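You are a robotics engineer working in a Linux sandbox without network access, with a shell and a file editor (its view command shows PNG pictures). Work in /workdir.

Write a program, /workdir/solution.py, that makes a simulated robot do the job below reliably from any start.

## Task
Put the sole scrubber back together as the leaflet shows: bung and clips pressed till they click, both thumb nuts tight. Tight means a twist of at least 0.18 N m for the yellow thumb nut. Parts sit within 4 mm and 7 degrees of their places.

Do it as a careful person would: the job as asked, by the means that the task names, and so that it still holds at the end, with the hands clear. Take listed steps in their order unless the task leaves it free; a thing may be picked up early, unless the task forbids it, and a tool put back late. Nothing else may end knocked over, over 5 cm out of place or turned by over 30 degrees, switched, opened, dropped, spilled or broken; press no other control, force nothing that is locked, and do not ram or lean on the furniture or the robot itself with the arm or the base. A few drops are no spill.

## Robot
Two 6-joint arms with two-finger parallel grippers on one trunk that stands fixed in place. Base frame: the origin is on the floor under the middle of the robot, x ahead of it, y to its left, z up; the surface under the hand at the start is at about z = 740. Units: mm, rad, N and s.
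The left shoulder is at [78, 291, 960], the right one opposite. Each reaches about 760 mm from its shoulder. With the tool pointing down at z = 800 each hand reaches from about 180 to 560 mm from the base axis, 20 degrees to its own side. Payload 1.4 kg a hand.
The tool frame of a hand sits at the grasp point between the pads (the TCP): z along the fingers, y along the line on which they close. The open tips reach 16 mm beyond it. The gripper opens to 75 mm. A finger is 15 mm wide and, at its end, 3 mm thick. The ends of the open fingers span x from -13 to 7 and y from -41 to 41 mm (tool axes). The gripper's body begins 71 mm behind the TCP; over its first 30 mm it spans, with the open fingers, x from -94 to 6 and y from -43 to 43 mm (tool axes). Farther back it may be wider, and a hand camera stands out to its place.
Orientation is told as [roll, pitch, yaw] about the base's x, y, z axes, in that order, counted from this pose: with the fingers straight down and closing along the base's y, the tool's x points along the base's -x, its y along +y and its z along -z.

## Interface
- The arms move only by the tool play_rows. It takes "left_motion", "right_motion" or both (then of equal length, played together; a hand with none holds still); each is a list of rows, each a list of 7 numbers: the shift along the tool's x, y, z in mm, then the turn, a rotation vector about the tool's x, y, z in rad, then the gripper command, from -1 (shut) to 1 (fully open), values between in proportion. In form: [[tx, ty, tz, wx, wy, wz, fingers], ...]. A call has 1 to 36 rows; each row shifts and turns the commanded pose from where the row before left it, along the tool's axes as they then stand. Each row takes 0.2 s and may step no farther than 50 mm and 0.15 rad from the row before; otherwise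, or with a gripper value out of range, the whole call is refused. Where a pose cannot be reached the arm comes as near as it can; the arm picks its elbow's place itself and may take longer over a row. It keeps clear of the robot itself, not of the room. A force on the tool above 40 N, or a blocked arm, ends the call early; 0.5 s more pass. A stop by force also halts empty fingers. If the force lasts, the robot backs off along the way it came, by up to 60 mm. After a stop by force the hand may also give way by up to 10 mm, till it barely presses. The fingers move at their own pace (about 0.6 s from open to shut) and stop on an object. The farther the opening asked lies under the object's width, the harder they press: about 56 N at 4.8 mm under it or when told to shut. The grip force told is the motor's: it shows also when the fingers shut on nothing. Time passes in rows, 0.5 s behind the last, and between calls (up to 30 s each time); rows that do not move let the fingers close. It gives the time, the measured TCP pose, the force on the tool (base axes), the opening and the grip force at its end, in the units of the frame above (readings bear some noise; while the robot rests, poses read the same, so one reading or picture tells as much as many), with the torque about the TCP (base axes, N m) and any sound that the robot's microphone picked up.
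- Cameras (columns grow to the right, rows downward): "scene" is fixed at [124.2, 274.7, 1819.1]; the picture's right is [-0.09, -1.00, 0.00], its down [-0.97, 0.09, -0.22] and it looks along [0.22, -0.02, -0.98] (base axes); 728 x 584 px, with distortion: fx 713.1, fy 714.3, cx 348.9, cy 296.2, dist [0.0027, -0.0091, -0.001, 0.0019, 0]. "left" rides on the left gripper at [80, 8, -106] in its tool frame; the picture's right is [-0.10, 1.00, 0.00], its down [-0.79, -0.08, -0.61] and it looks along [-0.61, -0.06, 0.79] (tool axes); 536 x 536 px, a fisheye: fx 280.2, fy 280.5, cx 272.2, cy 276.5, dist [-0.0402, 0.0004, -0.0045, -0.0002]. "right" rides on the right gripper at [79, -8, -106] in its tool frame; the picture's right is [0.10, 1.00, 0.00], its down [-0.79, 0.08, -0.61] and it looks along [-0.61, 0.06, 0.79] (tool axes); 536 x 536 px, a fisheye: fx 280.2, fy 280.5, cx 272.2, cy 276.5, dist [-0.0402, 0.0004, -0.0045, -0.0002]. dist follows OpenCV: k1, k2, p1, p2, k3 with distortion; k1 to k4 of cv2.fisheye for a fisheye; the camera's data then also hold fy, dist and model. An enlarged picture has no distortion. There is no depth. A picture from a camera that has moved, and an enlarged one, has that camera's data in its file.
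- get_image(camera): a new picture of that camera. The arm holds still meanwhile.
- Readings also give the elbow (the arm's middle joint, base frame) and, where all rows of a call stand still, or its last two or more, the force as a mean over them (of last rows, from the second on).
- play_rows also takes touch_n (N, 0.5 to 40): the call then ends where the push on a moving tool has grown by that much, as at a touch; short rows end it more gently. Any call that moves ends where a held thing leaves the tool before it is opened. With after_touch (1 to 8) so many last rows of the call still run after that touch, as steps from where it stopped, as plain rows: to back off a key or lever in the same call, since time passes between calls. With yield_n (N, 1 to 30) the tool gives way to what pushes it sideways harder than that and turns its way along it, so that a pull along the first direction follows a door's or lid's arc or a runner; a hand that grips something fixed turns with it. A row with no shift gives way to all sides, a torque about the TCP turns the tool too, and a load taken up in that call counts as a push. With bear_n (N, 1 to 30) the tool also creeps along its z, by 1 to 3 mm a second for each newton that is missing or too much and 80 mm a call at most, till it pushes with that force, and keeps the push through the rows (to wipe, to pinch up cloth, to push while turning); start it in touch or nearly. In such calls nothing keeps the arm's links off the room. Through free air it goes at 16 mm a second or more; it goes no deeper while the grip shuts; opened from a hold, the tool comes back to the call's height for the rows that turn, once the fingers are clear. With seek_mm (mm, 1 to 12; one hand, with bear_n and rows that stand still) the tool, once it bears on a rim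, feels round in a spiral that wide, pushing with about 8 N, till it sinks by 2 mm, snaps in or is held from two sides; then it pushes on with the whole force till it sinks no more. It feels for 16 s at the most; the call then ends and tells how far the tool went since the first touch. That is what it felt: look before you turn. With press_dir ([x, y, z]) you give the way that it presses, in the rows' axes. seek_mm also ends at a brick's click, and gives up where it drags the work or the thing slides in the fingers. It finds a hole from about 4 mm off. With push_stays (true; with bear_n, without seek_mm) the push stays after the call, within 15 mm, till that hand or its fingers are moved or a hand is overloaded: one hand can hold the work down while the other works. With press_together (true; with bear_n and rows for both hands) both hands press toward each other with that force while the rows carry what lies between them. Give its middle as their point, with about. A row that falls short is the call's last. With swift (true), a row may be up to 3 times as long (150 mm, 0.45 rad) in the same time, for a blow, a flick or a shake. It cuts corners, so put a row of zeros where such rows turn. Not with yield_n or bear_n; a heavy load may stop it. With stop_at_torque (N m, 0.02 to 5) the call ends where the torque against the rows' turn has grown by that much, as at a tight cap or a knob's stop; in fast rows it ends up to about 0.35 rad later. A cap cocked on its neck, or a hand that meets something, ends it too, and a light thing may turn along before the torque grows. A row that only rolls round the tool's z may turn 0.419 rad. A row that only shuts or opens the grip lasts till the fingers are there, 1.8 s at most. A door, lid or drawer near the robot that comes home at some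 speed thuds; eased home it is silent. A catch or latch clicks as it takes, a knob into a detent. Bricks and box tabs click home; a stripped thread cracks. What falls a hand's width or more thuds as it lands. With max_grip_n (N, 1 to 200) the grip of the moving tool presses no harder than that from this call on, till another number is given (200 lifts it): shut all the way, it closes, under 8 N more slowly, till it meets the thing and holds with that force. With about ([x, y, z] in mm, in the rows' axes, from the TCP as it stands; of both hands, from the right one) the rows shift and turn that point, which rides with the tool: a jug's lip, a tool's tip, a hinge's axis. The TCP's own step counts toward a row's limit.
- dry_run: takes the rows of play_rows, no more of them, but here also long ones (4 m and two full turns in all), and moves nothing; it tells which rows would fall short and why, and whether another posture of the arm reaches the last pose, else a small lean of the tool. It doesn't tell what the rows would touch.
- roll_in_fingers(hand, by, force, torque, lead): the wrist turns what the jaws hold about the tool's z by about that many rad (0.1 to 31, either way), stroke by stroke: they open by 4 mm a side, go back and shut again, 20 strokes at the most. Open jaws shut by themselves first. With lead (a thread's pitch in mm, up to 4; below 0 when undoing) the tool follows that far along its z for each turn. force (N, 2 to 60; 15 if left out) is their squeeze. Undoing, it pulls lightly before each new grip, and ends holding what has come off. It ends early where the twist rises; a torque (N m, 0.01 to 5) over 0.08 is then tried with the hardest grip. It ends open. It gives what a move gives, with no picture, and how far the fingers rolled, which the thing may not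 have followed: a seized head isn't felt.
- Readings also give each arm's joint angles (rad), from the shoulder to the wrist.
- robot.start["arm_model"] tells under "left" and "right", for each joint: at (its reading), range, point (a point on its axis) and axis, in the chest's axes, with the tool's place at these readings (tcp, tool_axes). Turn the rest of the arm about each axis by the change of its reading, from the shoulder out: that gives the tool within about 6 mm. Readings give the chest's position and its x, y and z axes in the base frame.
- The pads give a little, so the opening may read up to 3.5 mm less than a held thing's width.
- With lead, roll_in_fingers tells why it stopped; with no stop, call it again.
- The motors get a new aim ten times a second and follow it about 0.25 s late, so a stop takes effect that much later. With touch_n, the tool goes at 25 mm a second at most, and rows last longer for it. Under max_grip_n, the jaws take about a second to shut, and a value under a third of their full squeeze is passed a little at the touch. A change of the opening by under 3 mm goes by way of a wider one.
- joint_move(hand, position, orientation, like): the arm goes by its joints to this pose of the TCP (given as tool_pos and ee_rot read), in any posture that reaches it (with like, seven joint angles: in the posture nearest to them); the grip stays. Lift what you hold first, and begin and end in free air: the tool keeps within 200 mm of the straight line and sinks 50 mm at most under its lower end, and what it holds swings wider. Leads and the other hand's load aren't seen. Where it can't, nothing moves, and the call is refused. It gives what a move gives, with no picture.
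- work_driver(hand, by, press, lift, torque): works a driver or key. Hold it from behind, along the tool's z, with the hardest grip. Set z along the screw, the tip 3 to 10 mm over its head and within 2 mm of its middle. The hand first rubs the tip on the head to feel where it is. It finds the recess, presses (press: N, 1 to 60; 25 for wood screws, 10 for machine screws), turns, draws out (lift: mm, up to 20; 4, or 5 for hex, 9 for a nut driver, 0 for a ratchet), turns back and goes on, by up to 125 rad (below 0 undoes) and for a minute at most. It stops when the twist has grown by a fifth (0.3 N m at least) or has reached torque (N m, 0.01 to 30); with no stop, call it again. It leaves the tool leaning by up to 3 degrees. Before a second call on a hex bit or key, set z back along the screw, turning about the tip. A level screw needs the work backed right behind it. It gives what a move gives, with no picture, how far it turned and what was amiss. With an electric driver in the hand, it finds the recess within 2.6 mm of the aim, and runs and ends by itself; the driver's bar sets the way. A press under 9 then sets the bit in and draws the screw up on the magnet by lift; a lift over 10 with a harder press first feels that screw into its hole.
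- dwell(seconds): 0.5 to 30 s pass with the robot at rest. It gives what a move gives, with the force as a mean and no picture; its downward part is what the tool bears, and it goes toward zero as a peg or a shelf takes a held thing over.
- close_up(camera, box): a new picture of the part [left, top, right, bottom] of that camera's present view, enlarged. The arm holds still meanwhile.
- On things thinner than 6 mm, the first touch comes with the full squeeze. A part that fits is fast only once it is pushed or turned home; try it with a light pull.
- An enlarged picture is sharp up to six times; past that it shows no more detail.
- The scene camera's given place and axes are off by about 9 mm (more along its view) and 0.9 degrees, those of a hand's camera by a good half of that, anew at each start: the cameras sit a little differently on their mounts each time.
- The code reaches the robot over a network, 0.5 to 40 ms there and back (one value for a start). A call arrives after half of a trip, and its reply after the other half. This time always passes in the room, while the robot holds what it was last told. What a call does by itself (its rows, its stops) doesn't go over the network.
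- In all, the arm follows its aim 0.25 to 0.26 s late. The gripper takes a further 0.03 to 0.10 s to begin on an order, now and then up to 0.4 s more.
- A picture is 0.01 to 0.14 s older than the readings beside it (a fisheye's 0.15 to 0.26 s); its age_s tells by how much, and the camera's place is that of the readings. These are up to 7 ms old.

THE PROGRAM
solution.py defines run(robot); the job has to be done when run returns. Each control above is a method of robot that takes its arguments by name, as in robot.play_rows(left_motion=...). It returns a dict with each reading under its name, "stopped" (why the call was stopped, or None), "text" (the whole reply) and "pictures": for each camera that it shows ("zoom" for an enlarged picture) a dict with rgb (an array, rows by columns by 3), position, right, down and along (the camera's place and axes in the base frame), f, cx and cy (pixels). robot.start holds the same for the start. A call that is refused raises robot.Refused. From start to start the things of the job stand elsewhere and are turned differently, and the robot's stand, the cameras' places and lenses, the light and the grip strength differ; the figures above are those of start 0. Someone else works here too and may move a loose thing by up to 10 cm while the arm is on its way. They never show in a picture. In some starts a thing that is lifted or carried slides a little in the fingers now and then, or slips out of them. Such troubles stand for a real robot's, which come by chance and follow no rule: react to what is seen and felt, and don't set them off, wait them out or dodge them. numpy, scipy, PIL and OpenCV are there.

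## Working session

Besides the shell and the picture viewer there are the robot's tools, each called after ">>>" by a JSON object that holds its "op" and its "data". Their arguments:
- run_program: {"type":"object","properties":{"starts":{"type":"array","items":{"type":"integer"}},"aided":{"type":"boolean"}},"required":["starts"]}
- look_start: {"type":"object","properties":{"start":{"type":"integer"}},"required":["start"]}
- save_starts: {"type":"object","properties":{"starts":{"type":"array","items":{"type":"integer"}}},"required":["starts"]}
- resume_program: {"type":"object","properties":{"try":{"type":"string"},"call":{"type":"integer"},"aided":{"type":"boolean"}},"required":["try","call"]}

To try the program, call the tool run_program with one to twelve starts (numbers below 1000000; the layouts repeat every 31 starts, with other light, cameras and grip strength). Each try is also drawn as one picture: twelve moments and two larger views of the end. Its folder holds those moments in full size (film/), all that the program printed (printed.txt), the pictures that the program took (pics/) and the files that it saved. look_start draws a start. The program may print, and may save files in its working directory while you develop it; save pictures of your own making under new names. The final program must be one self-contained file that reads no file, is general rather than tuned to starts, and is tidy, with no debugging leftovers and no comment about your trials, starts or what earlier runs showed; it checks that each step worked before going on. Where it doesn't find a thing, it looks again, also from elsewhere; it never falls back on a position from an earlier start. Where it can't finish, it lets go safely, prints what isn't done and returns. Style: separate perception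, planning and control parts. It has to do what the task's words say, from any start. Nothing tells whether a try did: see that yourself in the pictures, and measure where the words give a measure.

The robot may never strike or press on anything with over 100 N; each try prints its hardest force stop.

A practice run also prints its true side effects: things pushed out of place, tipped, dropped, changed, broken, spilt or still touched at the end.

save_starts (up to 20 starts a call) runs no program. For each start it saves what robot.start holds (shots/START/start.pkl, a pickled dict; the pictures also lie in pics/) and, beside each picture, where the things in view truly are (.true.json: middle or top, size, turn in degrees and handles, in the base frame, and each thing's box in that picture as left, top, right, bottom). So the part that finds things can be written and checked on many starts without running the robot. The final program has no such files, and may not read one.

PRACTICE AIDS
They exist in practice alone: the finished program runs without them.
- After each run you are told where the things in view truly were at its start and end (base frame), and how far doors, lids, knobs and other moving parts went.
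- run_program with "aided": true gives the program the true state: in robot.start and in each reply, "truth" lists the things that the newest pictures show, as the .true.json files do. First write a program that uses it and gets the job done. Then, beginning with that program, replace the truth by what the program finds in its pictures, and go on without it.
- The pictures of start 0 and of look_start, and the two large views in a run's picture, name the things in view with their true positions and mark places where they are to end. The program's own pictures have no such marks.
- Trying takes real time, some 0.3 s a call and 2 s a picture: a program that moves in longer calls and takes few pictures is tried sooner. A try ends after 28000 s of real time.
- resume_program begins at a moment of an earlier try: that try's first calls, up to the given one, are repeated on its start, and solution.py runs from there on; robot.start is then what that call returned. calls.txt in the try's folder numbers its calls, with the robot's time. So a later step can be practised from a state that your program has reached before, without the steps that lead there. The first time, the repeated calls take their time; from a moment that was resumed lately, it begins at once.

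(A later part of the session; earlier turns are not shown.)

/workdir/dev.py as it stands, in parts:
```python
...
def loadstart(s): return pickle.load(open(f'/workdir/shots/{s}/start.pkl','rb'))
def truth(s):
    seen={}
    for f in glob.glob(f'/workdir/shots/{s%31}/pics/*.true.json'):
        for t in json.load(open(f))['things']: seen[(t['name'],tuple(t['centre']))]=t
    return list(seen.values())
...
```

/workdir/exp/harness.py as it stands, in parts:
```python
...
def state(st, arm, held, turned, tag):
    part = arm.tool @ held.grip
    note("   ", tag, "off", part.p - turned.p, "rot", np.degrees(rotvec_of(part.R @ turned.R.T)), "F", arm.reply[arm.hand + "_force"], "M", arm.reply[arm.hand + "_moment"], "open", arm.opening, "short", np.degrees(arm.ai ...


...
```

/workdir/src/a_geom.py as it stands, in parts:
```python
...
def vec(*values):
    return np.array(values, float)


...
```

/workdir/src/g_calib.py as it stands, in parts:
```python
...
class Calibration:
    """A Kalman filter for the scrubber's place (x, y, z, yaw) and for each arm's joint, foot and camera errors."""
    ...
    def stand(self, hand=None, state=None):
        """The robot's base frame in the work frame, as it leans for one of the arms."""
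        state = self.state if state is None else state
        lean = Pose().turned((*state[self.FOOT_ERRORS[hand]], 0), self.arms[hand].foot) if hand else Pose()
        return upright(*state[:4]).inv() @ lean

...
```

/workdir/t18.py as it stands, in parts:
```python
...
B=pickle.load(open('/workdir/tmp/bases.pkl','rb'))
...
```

```bash
cd /workdir; cat exp/harness.py exp/m5.py build.py; cat t18.py
```

```text
# ---- development harness ----
import pickle, time, traceback, os, copy
np.set_printoptions(precision=2, suppress=True, linewidth=200)
T0 = time.time()
DEV = dict(robot=None, n=0, images=True)


def note(*a):
    r = DEV["robot"]
    with open("notes.txt", "a") as f:
        print(f"[{r.calls if r else 0:3d} {time.time() - T0:4.0f}s]", *a, file=f)


def _dot(im, p, col, r=14):
    if np.abs(p).max() < 5000:
        cv2.circle(im, tuple(map(int, np.round(p * 16))), r, col, -1, cv2.LINE_AA, 4)


def save_overlay(name, shot, edges=(), wires=()):
    if not DEV["images"]:
        return
    im = shot.view.rgb.copy()
    for solids, pose in wires:
        eye = pose.inv()(shot.eye)
        P = np.vstack([s.outline(eye, 3 / shot.scale(pose(solids[0].middle)))[0] for s in solids])
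        ok = cast(solids, eye, unit(P - eye))[0] > np.linalg.norm(P - eye, axis=1) - 1.0
        for p in shot.view.project(pose(P[ok])):
            _dot(im, p, (255, 0, 255), 8)
    for shape, pose in edges:
        e = shape.match(shot, pose, 3.5)
        for p, w, x, rr in zip(shot.view.project(pose(e.points)), e.weights, e.expected, e.misfit(pose)):
            _dot(im, p, (0, 255, 0) if w > .3 * x and abs(rr) < 1.4 else (255, 0, 0))
    os.makedirs("dbg", exist_ok=True)
    DEV["n"] += 1
    cv2.imwrite(f"dbg/{DEV['robot'].calls:03d}_{DEV['n']:03d}_{name}.jpg", im[:, :, ::-1])


def show_scrubber(station, capture, shot, fit, used):
    note("  base", capture.hand, "share %.2f amount %d" % (fit.share, fit.amount), used, np.degrees(fit.pose.twist[:3]), fit.pose.p,
         "chi %.1f" % station.calibration.last[1] if used else "")
    save_overlay("base", shot, [(SCRUBBER, fit.pose)])


def show_part(name, shot, kind, fit, guess, wires=()):
    d = (guess.inv() @ fit.pose).twist
    note("  " + name, kind.name, "share %.2f amount %d" % (fit.share, fit.amount), np.degrees(guess.R @ d[:3]), guess.R @ d[3:])
    save_overlay(name, shot, [(kind.shape, fit.pose)], wires)
    keep_shot(name, shot, kind=kind, fit=fit.pose, guess=guess, tool=shot.screens[0][1])


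def state(st, arm, held, turned, tag):
    part = arm.tool @ held.grip
    note("   ", tag, "off", part.p - turned.p, "rot", np.degrees(rotvec_of(part.R @ turned.R.T)), "F", arm.reply[arm.hand + "_force"], "M", arm.reply[arm.hand + "_moment"], "open", arm.opening, "short", np.degrees(arm.aim - arm.joints), arm.heard)


def true_of(word):
    return [{k: t[k] for k in t if k in ("centre", "yaw", "tilt", "foot_top_z", "size")} for t in DEV.get("truth", []) if word in t["name"]]


def show_world(st, shots):
    S = st.calibration.stand().inv()
    for k in STEPS:
        note(k.name, *[f"{t.middle[:2].round()} yaw {math.degrees(t.pose.yaw):.0f} lean {math.degrees(t.pose.lean):.0f} s {t.score:.2f};" for t in st.world.candidates(k)])
    save_overlay("world", shots[0], wires=st.world.bodies() + ([([st.world.board], Pose())] if st.world.board else []) + st.world.backdrop[:1])


class Recorder:
    """Counts calls and keeps the replies without their pixels."""

    def __init__(self, robot, calls=0):
        self.robot, self.calls, self.log = robot, calls, []
        self.start, self.Refused = robot.start, robot.Refused

    def __getattr__(self, name):
        def call(**kw):
            self.calls += 1
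            try:
                began = time.time()
                reply = getattr(self.robot, name)(**kw)
                reply["real_s"] = time.time() - began
            except self.Refused as e:
                note("REFUSED", name, e)
                raise
            light = {k: v for k, v in reply.items() if k != "pictures"}
            light["pictures"] = {c: {**p, "rgb": cv2.imencode(".png", p["rgb"], [cv2.IMWRITE_PNG_COMPRESSION, 1])[1]} for c, p in reply.get("pictures", {}).items()}
            self.log.append((self.calls, name, kw, light))
            if reply.get("stopped"):
                note("STOPPED", reply["stopped"])
            if reply.get("truth"):
                DEV["truth"] = reply["truth"]
            extra = [l for l in reply["text"].split("\n") if not l.startswith(("left", "right", "time_s", "chest", "stops so", "truth"))]
            if extra and name not in ("get_image", "close_up"):
                note("TEXT", extra, {k: v for k, v in reply.items() if not k.startswith(("left", "right", "time_s", "chest", "text", "pictures", "stopped", "truth", "real_s"))})
            return reply
        return call

    def save(self):
        pickle.dump(dict(start=self.start, log=self.log), open("log.pkl", "wb"))


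def _shared():
    names = {"robot": DEV["robot"]}
    for i, k in enumerate(STEPS):
        names[f"kind{i}"] = k
        names.update({f"seat{i}_{j}": s for j, s in enumerate(k.seats)})
        names.update({f"hold{i}_{j}": s for j, s in enumerate(k.holds)})
    names.update({n: v for n, v in globals().items() if isinstance(v, (type, Solid))})
    return names


def checkpoint(name, *state, quiet=False):
    ids = {id(v): n for n, v in _shared().items()}

    class P(pickle.Pickler):
        def persistent_id(self, obj):
            return ids.get(id(obj))

        def reducer_override(self, obj):
            if id(type(obj)) in ids and not isinstance(obj, type) and type(obj).__module__ == Pose.__module__:
                return object.__new__, (type(obj),), obj.__dict__
            return NotImplemented
    os.makedirs("ck", exist_ok=True)
    P(open(f"ck/{DEV['robot'].calls:03d}_{name}.pkl", "wb")).dump(state)
    quiet or note("CHECKPOINT", name)


def restore(path):
    names = _shared()

    class U(pickle.Unpickler):
        def persistent_load(self, n):
            return names[n]
    return U(open(path, "rb")).load()


def harnessed(body, calls=0):
    def run(robot):
        DEV["robot"] = robot = Recorder(robot, calls)
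        try:
            body(robot)
        except Exception:
            note(traceback.format_exc())
            print(traceback.format_exc()[-600:])
        finally:
            robot.save()
            note("end")
    return run


def keep_shot(name, shot, **more):
    """Saves a placed shot for offline work."""
    view = copy.copy(shot.view)
    view.rgb = cv2.imencode(".png", view.rgb, [cv2.IMWRITE_PNG_COMPRESSION, 1])[1]
    checkpoint("shot_" + name, Shot(view, shot.white, shot.screens), more, quiet=True)


BASES = [(452, 192), (376, 47), (358, 447), (484, 36), (396, 56), (472, 200), (480, 316), (505, 177), (468, -20), (412, 64), (524, 84), (476, 4), (404, 192), (456, 312), (520, 44), (448, -308), (400, 324), (532, -92), (532, 28), (472, -112), (376, 156), (408, 140), (468, -108), (477, -36), (460, 96), (504, 60), (464, -336), (444, 216), (524, 152), (432, 108), (416, -48)]


def layout_of(st):
    return int(np.argmin(np.linalg.norm(np.array(BASES) - st.calibration.state[:2], axis=1)))


def tell_truth(st, kind):
    S = st.calibration.stand()
    for t in DEV.get("truth", []):
        if t["name"].split()[-2:] == kind.name.split()[-2:] or kind is SIEVE and "sieve" in t["name"]:
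            note("    TRUE", S(vec(*t["centre"])), "yaw %.0f" % (t["yaw"] + math.degrees(S.yaw)), "tilt", t["tilt"], t["foot_top_z"], {k: v for k, v in t.items() if k not in ("name", "centre", "yaw", "tilt", "foot_top_z", "size", "box", "boxes")})


def fetch(st, kind):
    for attempt in range(3):
        thing = st.world.candidates(kind)[0]
        pick, seat, turned = st.planner(thing).choose(thing, st.world.free_seats(kind))
        note("PLAN", kind.name, pick.hand, round(math.degrees(pick.tilt)), pick.opening, round(pick.cost, 2), pick.hold)
        held = st.take(thing, pick)
        if held:
            break
    arm = st.arms[pick.hand]
    st.tilt = pick.tilt
    turned = st.bring(arm, held, seat)
    st.inspect(arm, held)
    tell_truth(st, kind)
    note("    believed", (arm.tool @ held.grip)(kind.middle))
    checkpoint("hover", st, held, seat, turned, arm.hand)
    return arm, held, seat, turned


def finish(st, arm, held, seat, turned):
    kind = held.kind
    st.let_go(arm, held, hover_height(kind, seat))
    st.world.seated.append((kind, seat))
    capture = st.look(arm)
    zoom = st.calibration.shot(st.eyes.close_up(capture, seat(kind.corners), 22)).behind([(SCRUBBER_BODY, Pose())])
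    show_part("done", zoom, kind, fit_resting(zoom, Thing(kind, turned, 1)), turned)
    tell_truth(st, kind)
    checkpoint("done", st)


def one(st, kind):
    arm, held, seat, turned = fetch(st, kind)
    for again in range(3):
        if st.set_in(arm, held, turned):
            break
        tell_truth(st, kind)
        if again == 2:
            raise Unfinished("no luck")
        arm.glide([held.tool_for(turned, hover_height(kind, seat))])
        st.inspect(arm, held)
    finish(st, arm, held, seat, turned)


def nut_truth(st):
    near = [t for t in DEV.get("truth", []) if "nut" in t["name"] and t["centre"][2] > 800]
    return [(t["centre"], t["yaw"], t["tilt"], t["foot_top_z"]) for t in near]


def log_stroke(st, arm, tool, tag):
    K = arm.slopes(arm.joints, PAD)
    tau = STIFFNESS * (arm.kinematics.joints_of(arm.command) - arm.joints)
    along = np.linalg.solve(K, vec(0, 0, 0, 0, 0, -1))
    F, M = vec(*arm.reply[arm.hand + "_force"]), vec(*arm.reply[arm.hand + "_moment"])
    note("  ", tag, nut_truth(st), "lag %.1f" % np.degrees(rotvec_of(arm.tool.R @ tool.R.T))[2], "off", arm.tool(PAD) - tool(PAD), "work %.2f" % (tau @ along), "tau", tau, "F", F, "M", M,
         "open", arm.opening, "grip", arm.reply[arm.hand + "_grasp_force"], arm.heard, "%.1fs" % arm.reply["real_s"])
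    arm.heard = ""


def nut_test(st, press):
    global TILTS
    one(st, BRUSH)
    stud = st.world.seated[0][1]
    NUT.seats = tuple(s for s in NUT.seats if abs(s.p[0] - stud.p[0]) < 1)
    TILTS = np.radians([22.5, 30])
    arm, held, seat, turned = fetch(st, NUT)
    hold = NUT.holds[0]
    yaws = np.arange(96) * math.pi / 24
    tools = [seat @ upright(0, 0, 0, y) @ held.grip.inv() for y in yaws]
    ok = st.planner().costs(arm.hand, [[t, t.shifted(UP * 20)] for t in tools], 41) < 1.6
    first = max(range(48), key=lambda i: (ok[i:i + 17].all(), ok[max(i - 2, 0):i + 19].sum()))
    yaws = yaws[first:first + 17][::-1]
    note("stroke", np.degrees(yaws[[0, -1]]), ok[first:first + 17].all())
    turned = seat @ upright(0, 0, 0, yaws[0])
    st.travel(arm, held.tool_for(turned, 29), held.grip(NUT.skin))
    st.inspect(arm, held)
    st.enter_upright(arm, held, turned)
    state(st, arm, held, turned, "entered")
    note(nut_truth(st))
    if press > 5:
        arm.seek(6, 4)
        state(st, arm, held, turned, "sought")
        note(nut_truth(st))
    checkpoint("nut", st, held, seat, turned, arm.hand)
    height = st.height_over(arm, held, turned)
    arm.push(held.tool_for(turned, height), held.grip.p, -3 * UP)
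    for part in (yaws[:9], yaws[8:]):
        tools = [held.tool_for(seat @ upright(0, 0, 0, y), height) for y in part]
        rows = []
        for q in arm.joints_for(tools):
            rows += arm.rows_along([q], arm.slopes(q, held.grip.p).T @ vec(0, 0, -0.003, 0, 0, 0) / STIFFNESS)
        arm.play(rows + arm.still(1))
        log_stroke(st, arm, tools[-1], "first")
    arm.relax()
    st.look(arm)
    grip, still, last = 10, 0, None
    for n in range(48):
        height = max(height - 0.4, 2)
        tools = [seat @ upright(0, 0, height, y) @ hold_pose(hold, st.tilt) for y in yaws]
        path = arm.joints_for(tools)
        arm.asked = 41
        rows = arm.still(1) + arm.rows_along(path[::-1][1:])
        arm.asked = 0
        rows += arm.still(1) + arm.rows_along(path[1:]) + arm.still(1)
        if len(rows) > 36:
            note("rows", len(rows))
        arm.play(rows, max_grip_n=grip)
        log_stroke(st, arm, tools[-1], f"stroke {n} g{grip}")
        now = nut_truth(st)
        if now and last and abs(wrap(now[0][1] - last[0][1] + 120, 360)) > 60 or still:
            still += 1
            checkpoint("tight", st, held, seat, turned, arm.hand)
            if still > (5 if press > 5 else 2):
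                break
            grip = (10, 14, 20, 30, 56)[still - 1]
        if now:
            height = now[0][3][0] - 871
        last = now
    arm.relax()
    arm.grip(45)
    arm.glide([arm.tool.shifted(UP * 40)])
    st.look(arm)


def body(robot):
    st = Handler(robot)
    st.survey()
    checkpoint("survey", st)
    jobs = {29: (BUNG, SIEVE, ROLLER, CLIP, CLIP), 21: (SIEVE, ROLLER, CLIP, CLIP, BOTTLE), 18: (ROLLER, CLIP, BRUSH, BRUSH, BOTTLE),
            8: (SIEVE, BOTTLE, BRUSH, BRUSH), 2: 6, 16: 3}
    job = jobs[min(jobs, key=lambda s: np.linalg.norm(st.calibration.state[:2] - BASES[s]))]
    if isinstance(job, int):
        return nut_test(st, job)
    for kind in job:
        one(st, kind)


run = harnessed(body)
"""build.py [exp/main.py]: development build with harness;  build.py final: the plain program."""
import sys,glob,os,re
head=open('/workdir/src/0_head.py').read() if os.path.exists('/workdir/src/0_head.py') else ''
text=head+''.join(open(f).read() for f in sorted(glob.glob('/workdir/src/[a-x]_*.py')))
if sys.argv[1:]==['final']:
    text=''.join(l for l in (text+open('/workdir/src/z_main.py').read()).splitlines(True) if not l.rstrip().endswith('#DEV'))
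else:
    if os.path.exists('/workdir/src/z_main.py'): text+=open('/workdir/src/z_main.py').read()
    text+=open('/workdir/exp/harness.py').read()
    text+=open(sys.argv[1]).read() if len(sys.argv)>1 else '\n\nrun = harnessed(run)\n'
open('/workdir/solution.py','w').write(text)
from viz import *
import time
B=pickle.load(open('/workdir/tmp/bases.pkl','rb'))
NAMES={'red drain bung':BUNG,'steel sieve':SIEVE,'blue roller brush':ROLLER,'orange axle clip':CLIP,'black side brush':BRUSH,'yellow thumb nut':NUT,'green soap bottle':BOTTLE}
def setup(s):
    d=loadstart(s); cal=Calibration(d); x,y,yaw=B[s]; cal.state[[0,1,3]]=x,y,yaw; S=cal.stand(); w=World(); w.set_leaflet(upright(-240,114,TABLE))
    for t in truth(s):
        P=S@upright(*t['centre'][:2],740,math.radians(t['yaw']))
        if t['name']=='leaflet' and abs(P.p[0])<500: w.set_leaflet(P@upright(0,-72,0))
        if 'draining' in t['name']: w.board=block((-t['size'][0]/2,t['size'][0]/2),(-t['size'][1]/2,t['size'][1]/2),(0,9)).placed(P)
        if t['name'] in NAMES:
            k=NAMES[t['name']]; R=turn_z(math.radians(t['yaw']))
            if k is CLIP and t['tilt']>60: R=R@ON_SIDE
            w.loose.append(Thing(k,S@k.resting(R,*t['centre'][:2],t['foot_top_z'][0] if k is not ROLLER else t['centre'][2]-23),1))
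    return cal,w
if __name__=='__main__':
  for s in map(int,sys.argv[1:]) if len(sys.argv)>1 else range(31):
    cal,w=setup(s); line=f'{s:2d} {B[s][0]:.0f},{B[s][1]:.0f} '; t0=time.time()
    for k in STEPS:
        for n in range(len(k.seats)):
            c=w.candidates(k)
            if not c: line+=' ---- |'; w.seated.append((k,w.free_seats(k)[0])); continue
            P=Planner(cal,w,c[0]); r=P.choose(c[0],w.free_seats(k)); w.loose.remove(c[0])
            if r:
                pick,seat,turned=r; tl=math.degrees(pick.tilt)
                line+=f' {k.name.split()[-1][:3]} {pick.hand[0]}{tl:.0f} {P.last_cost:.1f}|'
            else: seat=w.free_seats(k)[0]; line+=f' {k.name.split()[-1][:3]} NONE{c[0].pose.p[:2].round()}|'
            w.seated.append((k,seat))
    print(line,round(time.time()-t0),flush=True)
```

View /workdir/start0/pics/000_scene.png

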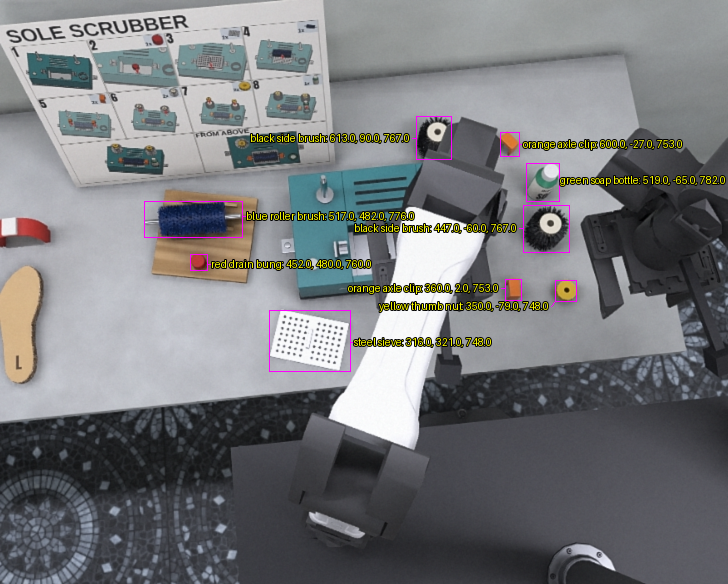

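```bash
cd /workdir; cat dev.py viz.py nw.sh nv.sh t30.py t33.py; ls runs; ls runs/013_start2 runs/013_start2/ck | head -60
```

```text
import sys,json,glob,pickle,os
sys.path.insert(0,'/workdir/src')
for f in sorted(glob.glob('/workdir/src/[a-x]_*.py')): exec(compile(open(f).read(),f,'exec'))
np.set_printoptions(precision=2,suppress=True,linewidth=170)
def loadpic(f):
    d=json.load(open(f[:-4]+'.json')); d['rgb']=cv2.imread(f)[:,:,::-1]; return d
def loadview(f): return View(loadpic(f))
def loadstart(s): return pickle.load(open(f'/workdir/shots/{s}/start.pkl','rb'))
def truth(s):
    seen={}
    for f in glob.glob(f'/workdir/shots/{s%31}/pics/*.true.json'):
        for t in json.load(open(f))['things']: seen[(t['name'],tuple(t['centre']))]=t
    return list(seen.values())
def montage(ims,cols,out,size=None):
    if size: ims=[cv2.resize(i,None,fx=size/max(i.shape[:2]),fy=size/max(i.shape[:2]),interpolation=cv2.INTER_AREA) for i in ims]
    H=max(i.shape[0] for i in ims);W=max(i.shape[1] for i in ims)
    rows=(len(ims)+cols-1)//cols
    M=np.zeros((rows*H,cols*W,3),np.uint8)
    for k,im in enumerate(ims): M[k//cols*H:k//cols*H+im.shape[0],k%cols*W:k%cols*W+im.shape[1]]=im
    cv2.imwrite(out,M[:,:,::-1])
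exec(compile(open('/workdir/exp/harness.py').read(),'/workdir/exp/harness.py','exec'))
class Replay:
    """Serves a try's recorded replies in order."""
    class Refused(Exception): pass
    def __init__(s,run,calls=0):
        D=pickle.load(open(f'/workdir/runs/{run}/log.pkl','rb')); s.start=D['start']; s.log={c:(n,kw,r) for c,n,kw,r in D['log']}; s.calls=calls; DEV['robot']=s
    def reply(s,c):
        r=s.log[c][2]; return {**r,'pictures':{k:{**p,'rgb':cv2.imdecode(p['rgb'],1)} for k,p in r['pictures'].items()}}
    def __getattr__(s,name):
        def call(**kw):
            s.calls+=1; assert s.log[s.calls][0]==name,(s.calls,name,s.log[s.calls][0]); return s.reply(s.calls)
        return call
from dev import *
def dot(im,p,scale,col,r=14):
    if np.abs(p).max()<5000:
        q=np.round(((p+.5)*scale-.5)*16).astype(int); cv2.circle(im,tuple(map(int,q)),r,col,-1,cv2.LINE_AA,4)
def canvas(view,scale,im): return cv2.resize(view.rgb,None,fx=scale,fy=scale,interpolation=cv2.INTER_CUBIC) if im is None else im
def draw_edges(shot,shape,pose,radius=3,scale=1,im=None):
    im=canvas(shot.view,scale,im); e=shape.match(shot,pose,radius)
    for p,w,x,rr in zip(shot.view.project(pose(e.points)),e.weights,e.expected,e.misfit(pose)):
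        dot(im,p,scale,(0,255,0) if w>.3*x and abs(rr)<max(1.2,radius/2.5) else (255,0,0))
    return im
def draw_wire(view,solids,pose,scale=1,im=None,col=(255,0,255),spacing=1.0):
    im=canvas(view,scale,im); eye=pose.inv()(view.pose.p)
    P=np.vstack([s.outline(eye,spacing)[0] for s in solids])
    ok=cast(solids,eye,unit(P-eye))[0]>np.linalg.norm(P-eye,axis=1)-1.0
    for p in view.project(pose(P[ok])): dot(im,p,scale,col,8)
    return im
def label(im,t): 
    im=np.ascontiguousarray(im).copy(); cv2.putText(im,str(t),(4,16),0,.55,(0,0,0),3); cv2.putText(im,str(t),(4,16),0,.55,(255,255,0),1); return im
def load_shot(f):
    sh,more=restore(f); sh.view.rgb=cv2.imdecode(sh.view.rgb,1); return sh,more
def zoom_at(run,ck,c,hand):
    """zoom shot at call c (the checkpoint was made right after it)"""
    R=Replay(run); st=restore(f'/workdir/runs/{run}/ck/{ck}.pkl')[0]; arm=st.arms[hand]; R.calls=c-1
    cap=st.eyes.capture(arm,R.reply(c-1)['pictures'][hand]); pic=R.reply(c)['pictures']['zoom']
    view=st.calibration.shot(cap).view; zoom=View(pic); probes=grid(*(np.arange(8,s-8,8) for s in zoom.size)); wide=view.pixels_of(zoom.rays_of(probes))
    ratio=[sample(zoom.rgb[...,k],probes).mean()/sample(view.rgb[...,k],wide).mean() for k in range(3)]
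    return st.calibration.shot(Capture(hand,cap.joints,cap.opening,pic,cap.white*np.float32(ratio))),st
#!/bin/bash
# nw.sh RUN from to : very compact notes
W=400 ./nv.sh $1 $2 $3 | grep -v "believed\|TEXT \['\]\|study\|at part\|SEEK end\|changed by as much" | sed -e 's/ M \[.*short[^]]*\]//' -e 's/^\[ *\([0-9]*\) [0-9]*s\]/\1/' -e 's/Hold(yaw=//' -e 's/, .stopped in row.*//' -e 's/the [a-z]* tool went since the first touch/went/' | awk '!(/TRUE/ && /\[74[09]\.0/)' | cut -c1-${WW:-130}
#!/bin/bash
# nv.sh RUN [from-call] : compact notes
grep -v "route\|  base l\|  base r\|CHECKP\|^left\|^right\|^chest\|^the \|^ *File\|^    [~a-z]\|STOPPED" runs/$1/notes.txt | awk -v f=${2:-27} -v t=${3:-9999} '{ if (match($0,/^\[ *[0-9]+/)) c=substr($0,2,RLENGTH-1)+0; if (c>=f && c<=t) print }' | sed -e 's/; the commanded pose is now the measured one//g' -e 's/ {.*//' -e 's/  */ /g' | cut -c1-${W:-215}
from t18 import *
for s in range(31):
    cal,w=setup(s); w.loose=[t for t in w.loose if t.kind is BOTTLE]
    w.seated=[(k,seat) for k in STEPS[:5] for seat in k.seats]
    P=Planner(cal,w); line=f'{s:2d} '
    for seat in NUT.seats:
        best=[]
        for hand in HANDS:
            res=[]
            for tilt in np.radians([-15,0,7.5,15,22.5,30,37.5,45,52.5,60]):
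                yaws=np.arange(48)*math.pi/24
                tools=[seat@upright(0,0,0,y)@hold_pose(NUT.holds[0],tilt) for y in yaws]
                c=P.costs(hand,[[t,t.shifted(UP*13)] for t in tools],29+12)
                q=cal.solve(hand,tools)[0]
                ok=c<1.6; run=0;m=0
                for i in range(96):
                    j=i%48
                    if ok[j] and run and np.abs(q[j]-q[j-1]).max()<0.5: run+=1
                    else: run=int(ok[j])
                    m=max(m,run)
                res.append(max(m-1,0)*7.5)
            best.append((max(res),hand[0],res))
        b=max(best); line+=f' {b[1]} '+' '.join(f'{int(r):3d}' for r in b[2])+' |'
    print(line,flush=True)
from t31 import *
import re
LOG={}
def true_at(f,kind,near):
    run,call=re.search(r'runs/([^/]*)/ck/(\d+)',f).groups()
    if run not in LOG: LOG[run]={c:r.get('truth',[]) for c,n,kw,r in pickle.load(open(f'runs/{run}/log.pkl','rb'))['log']}
    L=LOG[run]; refs=[]
    for c in sorted(L):
        for t in L[c]:
            if 'sieve' in t['name'] and t['centre'][2]==786 or 'roller' in t['name'] and t['centre'][2]==820: refs.append((*t['centre'][:2],t['yaw']))
    x,y,yaw=np.array(refs[-20:]).T; yaw=wrap(np.mean(wrap(yaw+90,180)),180)-90
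    W=(upright(x.mean(),y.mean(),812,math.radians(yaw))@upright(0,39,0)).inv()
    c=[(W(vec(*t['centre'])),t['tilt']) for t in L[int(call)] if kind.name in t['name']]
    return min(c,key=lambda p:np.linalg.norm(p[0]-near))
if __name__=='__main__':
  data=[d for d in shots_of(CLIP,('held',)) if '013' in d[0]]
  for p in ({'x': 8.6, 'lx': 8.5, 'b': 18.4, 'h': 27.1, 'r': 1.3, 'i': 10.1, 'o': 13.9},{'x': 8.5, 'lx': 8.5, 'b': 18.5, 'h': 27.1, 'r': 1.2, 'i': 10.2, 'o': 14}):
    sh=clip_shape(p)
    for f,shot,m in data:
        g=m['guess']; out=''
        for sp in (0.005,0.05):
            fit=fit_shape(shot,sh,g if sp>0.01 else Pose(turn_z(g.yaw),g.p),spread_of((sp,sp,0.05),4),(9,6,4.5,3.5,3),sh.nearby(shot,[g],6))
            mid=fit.pose(CLIP.middle); t,tilt=true_at(f,CLIP,mid)
            out+=f' | {fit.share:.2f} err {(mid-t).round(1)} lean {math.degrees(fit.pose.lean):.1f}'
        print(f[9:26],'true tilt',tilt,out)
002_start1
004_start7
005_start10
006_start10
006_start21
006_start4
006_start8
007_start4
008_start10
008_start8
009_start13
009_start17
009_start29
010_start29
011_start29
012_start13
012_start18
012_start29
013_start16
013_start2
013_start39
013_start49
013_start52
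013_start60
runs/013_start2:
calls.txt
ck
dbg
film
film.png
log.pkl
notes.txt
pics
printed.txt
solution.py

runs/013_start2/ck:
020_survey.pkl
023_shot_rest.pkl
035_hover.pkl
035_shot_held.pkl
047_done.pkl
047_shot_done.pkl
050_shot_rest.pkl
058_hover.pkl
058_shot_held.pkl
061_shot_held.pkl
068_nut.pkl
080_tight.pkl
082_tight.pkl
084_tight.pkl
086_tight.pkl
088_tight.pkl
090_tight.pkl
```

```bash
cd /workdir; W=260 ./nv.sh 013_start2 56 80 | head -50; python3 - <<'E'
import json
d=json.load(open('/workdir/shots/2/pics/000_scene.true.json')) if False else None
import glob
f=glob.glob('/workdir/shots/2/pics/*.true.json')
for g in f:
    for t in json.load(open(g))['things']:
        if 'nut' in t['name'] or 'scrub' in t['name']: print(t)
E
tail -30 runs/013_start2/printed.txt
```

```text
[ 58 212s] held thumb nut share 0.55 amount 62 [-0. 0.04 0. ] [-0.33 0.31 -1.08]
[ 58 212s] TRUE [350.79 45.82 -64.63] yaw 179 tilt 0 [740.0, 756.0]
[ 58 212s] TRUE [-89.35 56.14 94.37] yaw -119 tilt 2 [899.0, 916.0]
[ 58 212s] believed [-84.18 50.47 96.87]
[ 58 212s] stroke [352.5 232.5] True
[ 61 223s] held thumb nut share 0.56 amount 62 [-0.01 0.01 -0. ] [-0.07 0.3 -0.2 ]
[ 65 232s] settled off [ 0.5 1.52 17.05] rot [ 0.34 -0.17 0.11] F [-1.0, -0.4, -0.8] M [-0.05, 0.0, 0.0] open 27.6 short [ 0. 0. 0.16 0.14 0.03 -0.15] 
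[ 66 236s] entered off [ 0.38 0.99 14.1 ] rot [ 0.28 -0.13 0.06] F [-0.9, -1.2, 8.9] M [-0.09, 0.03, 0.03] open 27.6 short [-0.01 0.46 0.87 -1.05 0.03 -0.09] 
[ 66 236s] [([352.0, 528.0, 892.0], -128.0, 2, [883.0, 901.0])]
[ 67 271s] TEXT ['the left tool went since the first touch: [0.0, 0.6, -0.2]']
[ 67 271s] SEEK ended without stop
[ 68 275s] TEXT ["stopped in row 6 (left hand): the force on the tool changed by as much as was asked; the commanded pose now lies on the row's line, as far along as the tool got"]
[ 68 275s] sought off [-0.14 4.2 14.88] rot [ 4.07 -0.05 0.19] F [-0.5, -0.6, -0.3] M [0.04, -0.05, -0.01] open 27.4 short [0. 0. 0. 0. 0. 0.] 
[ 68 275s] [([353.0, 530.0, 893.0], -128.0, 4, [884.0, 902.0])]
[ 70 284s] first [([350.0, 527.0, 886.0], 172.0, 0, [878.0, 894.0])] lag 0.8 off [-1.04 -0.71 -5.23] work 0.64 tau [-0.37 0.9 -0.46 0.42 -0.06 -0.17] F [-0.2 -1. 0.2] M [-0.29 0.09 0.04] open 27.4 grip 57.0 5.1s
[ 71 288s] first [([350.0, 527.0, 886.0], 110.0, 0, [878.0, 894.0])] lag -0.5 off [ 0.14 0.11 -5.02] work 0.87 tau [ 0.11 1.1 -0.75 0.19 0.11 -0.01] F [-1.3 -2.1 0.6] M [ 0.06 -0.15 0.02] open 27.4 grip 56.9 4.7s
[ 73 293s] rows 82
[ 76 310s] stroke 0 g10 [([350.0, 527.0, 886.0], 107.0, 0, [878.0, 894.0])] lag 100.3 off [ 13.57 -11.8 -4.68] work -26.57 tau [ 13.43 11.82 -21.34 1.16 8.14 44.98] F [ 0.8 -0.5 3.6] M [-0.02 0.02 0.01] open 0.0 grip 3.1 2.2s
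[ 76 310s] rows 64
[ 78 336s] stroke 1 g10 [([350.0, 527.0, 886.0], -42.0, 0, [878.0, 894.0])] lag 99.7 off [ 1.56 -21.47 -8.56] work -26.46 tau [ 13.23 13.21 -24.07 1.54 7.35 44.82] F [-7.2 -4.5 -1.5] M [0.04 0.02 0.06] open 0.0 grip 3.8 10.3s
[ 78 336s] rows 64
[ 80 360s] stroke 2 g10 [([350.0, 527.0, 886.0], -51.0, 0, [878.0, 894.0])] lag 100.1 off [ 3.57 -22.14 -8.87] work -25.89 tau [ 13.08 13.71 -24.96 1.65 7.44 44.75] F [-7.3 -3.4 -0.2] M [ 0.03 -0.05 0.05] open 0.0 grip 23.0 10.1s
[ 80 360s] rows 64
{'name': 'yellow thumb nut', 'centre': [650.0, 202.0, 748.0], 'size': [30.0, 30.0, 16.0], 'yaw': 133.0, 'tilt': 0, 'foot_top_z': [740.0, 756.0], 'box': [436, 181, 451, 196]}
{'name': 'yellow thumb nut', 'centre': [479.0, 271.0, 748.0], 'size': [30.0, 30.0, 16.0], 'yaw': -116.0, 'tilt': 0, 'foot_top_z': [740.0, 756.0], 'box': [379, 234, 393, 249]}
{'name': 'yellow thumb nut', 'centre': [650.0, 202.0, 748.0], 'size': [30.0, 30.0, 16.0], 'yaw': 133.0, 'tilt': 0, 'foot_top_z': [740.0, 756.0], 'box': [487, 343, 502, 359]}
{'name': 'yellow thumb nut', 'centre': [479.0, 271.0, 748.0], 'size': [30.0, 30.0, 16.0], 'yaw': -116.0, 'tilt': 0, 'foot_top_z': [740.0, 756.0], 'box': [544, 282, 555, 298]}
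{'name': 'yellow thumb nut', 'centre': [650.0, 202.0, 748.0], 'size': [30.0, 30.0, 16.0], 'yaw': 133.0, 'tilt': 0, 'foot_top_z': [740.0, 756.0]}
{'name': 'yellow thumb nut', 'centre': [479.0, 271.0, 748.0], 'size': [30.0, 30.0, 16.0], 'yaw': -116.0, 'tilt': 0, 'foot_top_z': [740.0, 756.0]}
```

```bash
cd /workdir; grep -h "heard" runs/01*/notes.txt | cut -c1-250 | sort | uniq | head -20; cat > t38.py <<'E'
from t18 import *
import collections
D=collections.defaultdict(list)
for s in range(31):
    d=loadstart(s); cal=Calibration(d); x,y,yaw=B[s]; cal.state[[0,1,3]]=x,y,yaw; S=cal.stand()
    for t in truth(s): D[t['name']].append(S(vec(*t['centre'])))
for n,p in D.items():
    p=np.array(p); print(n,len(p),p.min(0).round(),p.max(0).round())
print(np.degrees(cal.arms['left'].limits))
E
python3 t38.py
```

```text
[ 42  263s] TEXT ['the left tool went since the first touch: [2.0, -0.6, -6.7]', 'heard: snap', 'stopped in row 4 (left hand): it sank and bears again, or is held from two sides; the commanded pose is now the measured one'] {'the left tool went since
[ 44  173s] TEXT ['the left tool went since the first touch: [0.2, -0.2, -5.2]', 'heard: snap', 'stopped in row 4 (left hand): it sank and bears again, or is held from two sides; the commanded pose is now the measured one'] {'the left tool went since
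[ 47  114s] TEXT ['the left tool went since the first touch: [1.8, -0.5, -6.9]', 'heard: snap', 'stopped in row 4 (left hand): it sank and bears again, or is held from two sides; the commanded pose is now the measured one'] {'the left tool went since
[ 93  358s] TEXT ['the right tool went since the first touch: [1.0, 2.2, -17.7]', 'heard: snap', 'stopped in row 4 (right hand): it sank and bears again, or is held from two sides; the commanded pose is now the measured one'] {'the right tool went si
[105  625s] TEXT ['heard: thud'] {'heard': 'thud'}
[119  440s] TEXT ['the right tool went since the first touch: [1.0, -0.2, -17.7]', 'heard: snap', 'stopped in row 4 (right hand): it sank and bears again, or is held from two sides; the commanded pose is now the measured one'] {'the right tool went s
[137  495s] TEXT ['the left tool went since the first touch: [1.6, -3.6, -17.8]', 'heard: snap', 'stopped in row 4 (left hand): it sank and bears again, or is held from two sides; the commanded pose is now the measured one'] {'the left tool went sinc
[138  498s] TEXT ['heard: pop'] {'heard': 'pop'}
[178  951s] TEXT ['heard: thud'] {'heard': 'thud'}
steel sieve 31 [-406. -185.  -64.] [ 32. -72. -64.]
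blue roller brush 31 [-323.  -94.  -48.] [-173.   81.  -36.]
green soap bottle 31 [  18. -189.  -30.] [399. 232. -30.]
black side brush 62 [   8. -184.  -45.] [414. 189. -41.]
red drain bung 31 [-320. -174.  -52.] [-230.    1.  -52.]
orange axle clip 62 [-363. -213.  -64.] [333. 246. -56.]
yellow thumb nut 61 [-100. -209.  -64.] [395. 179. -63.]
wooden draining board 22 [-322. -127.  -64.] [-234.   43.  -64.]
leaflet 11 [-302.  166.   71.] [-184.  224.   71.]
red instep strap 3 [-590.   15.  -40.] [-560.   63.  -40.]
left cork footbed 4 [-600. -125.  -65.] [-558.  -77.  -65.]
right sandal sole 1 [-685.  -62.  -64.] [-685.  -62.  -64.]
[[-148.  173.]
 [ -88.  118.]
 [   2.  175.]
 [ -88.   88.]
 [   2.  178.]
 [-118.  118.]]
```

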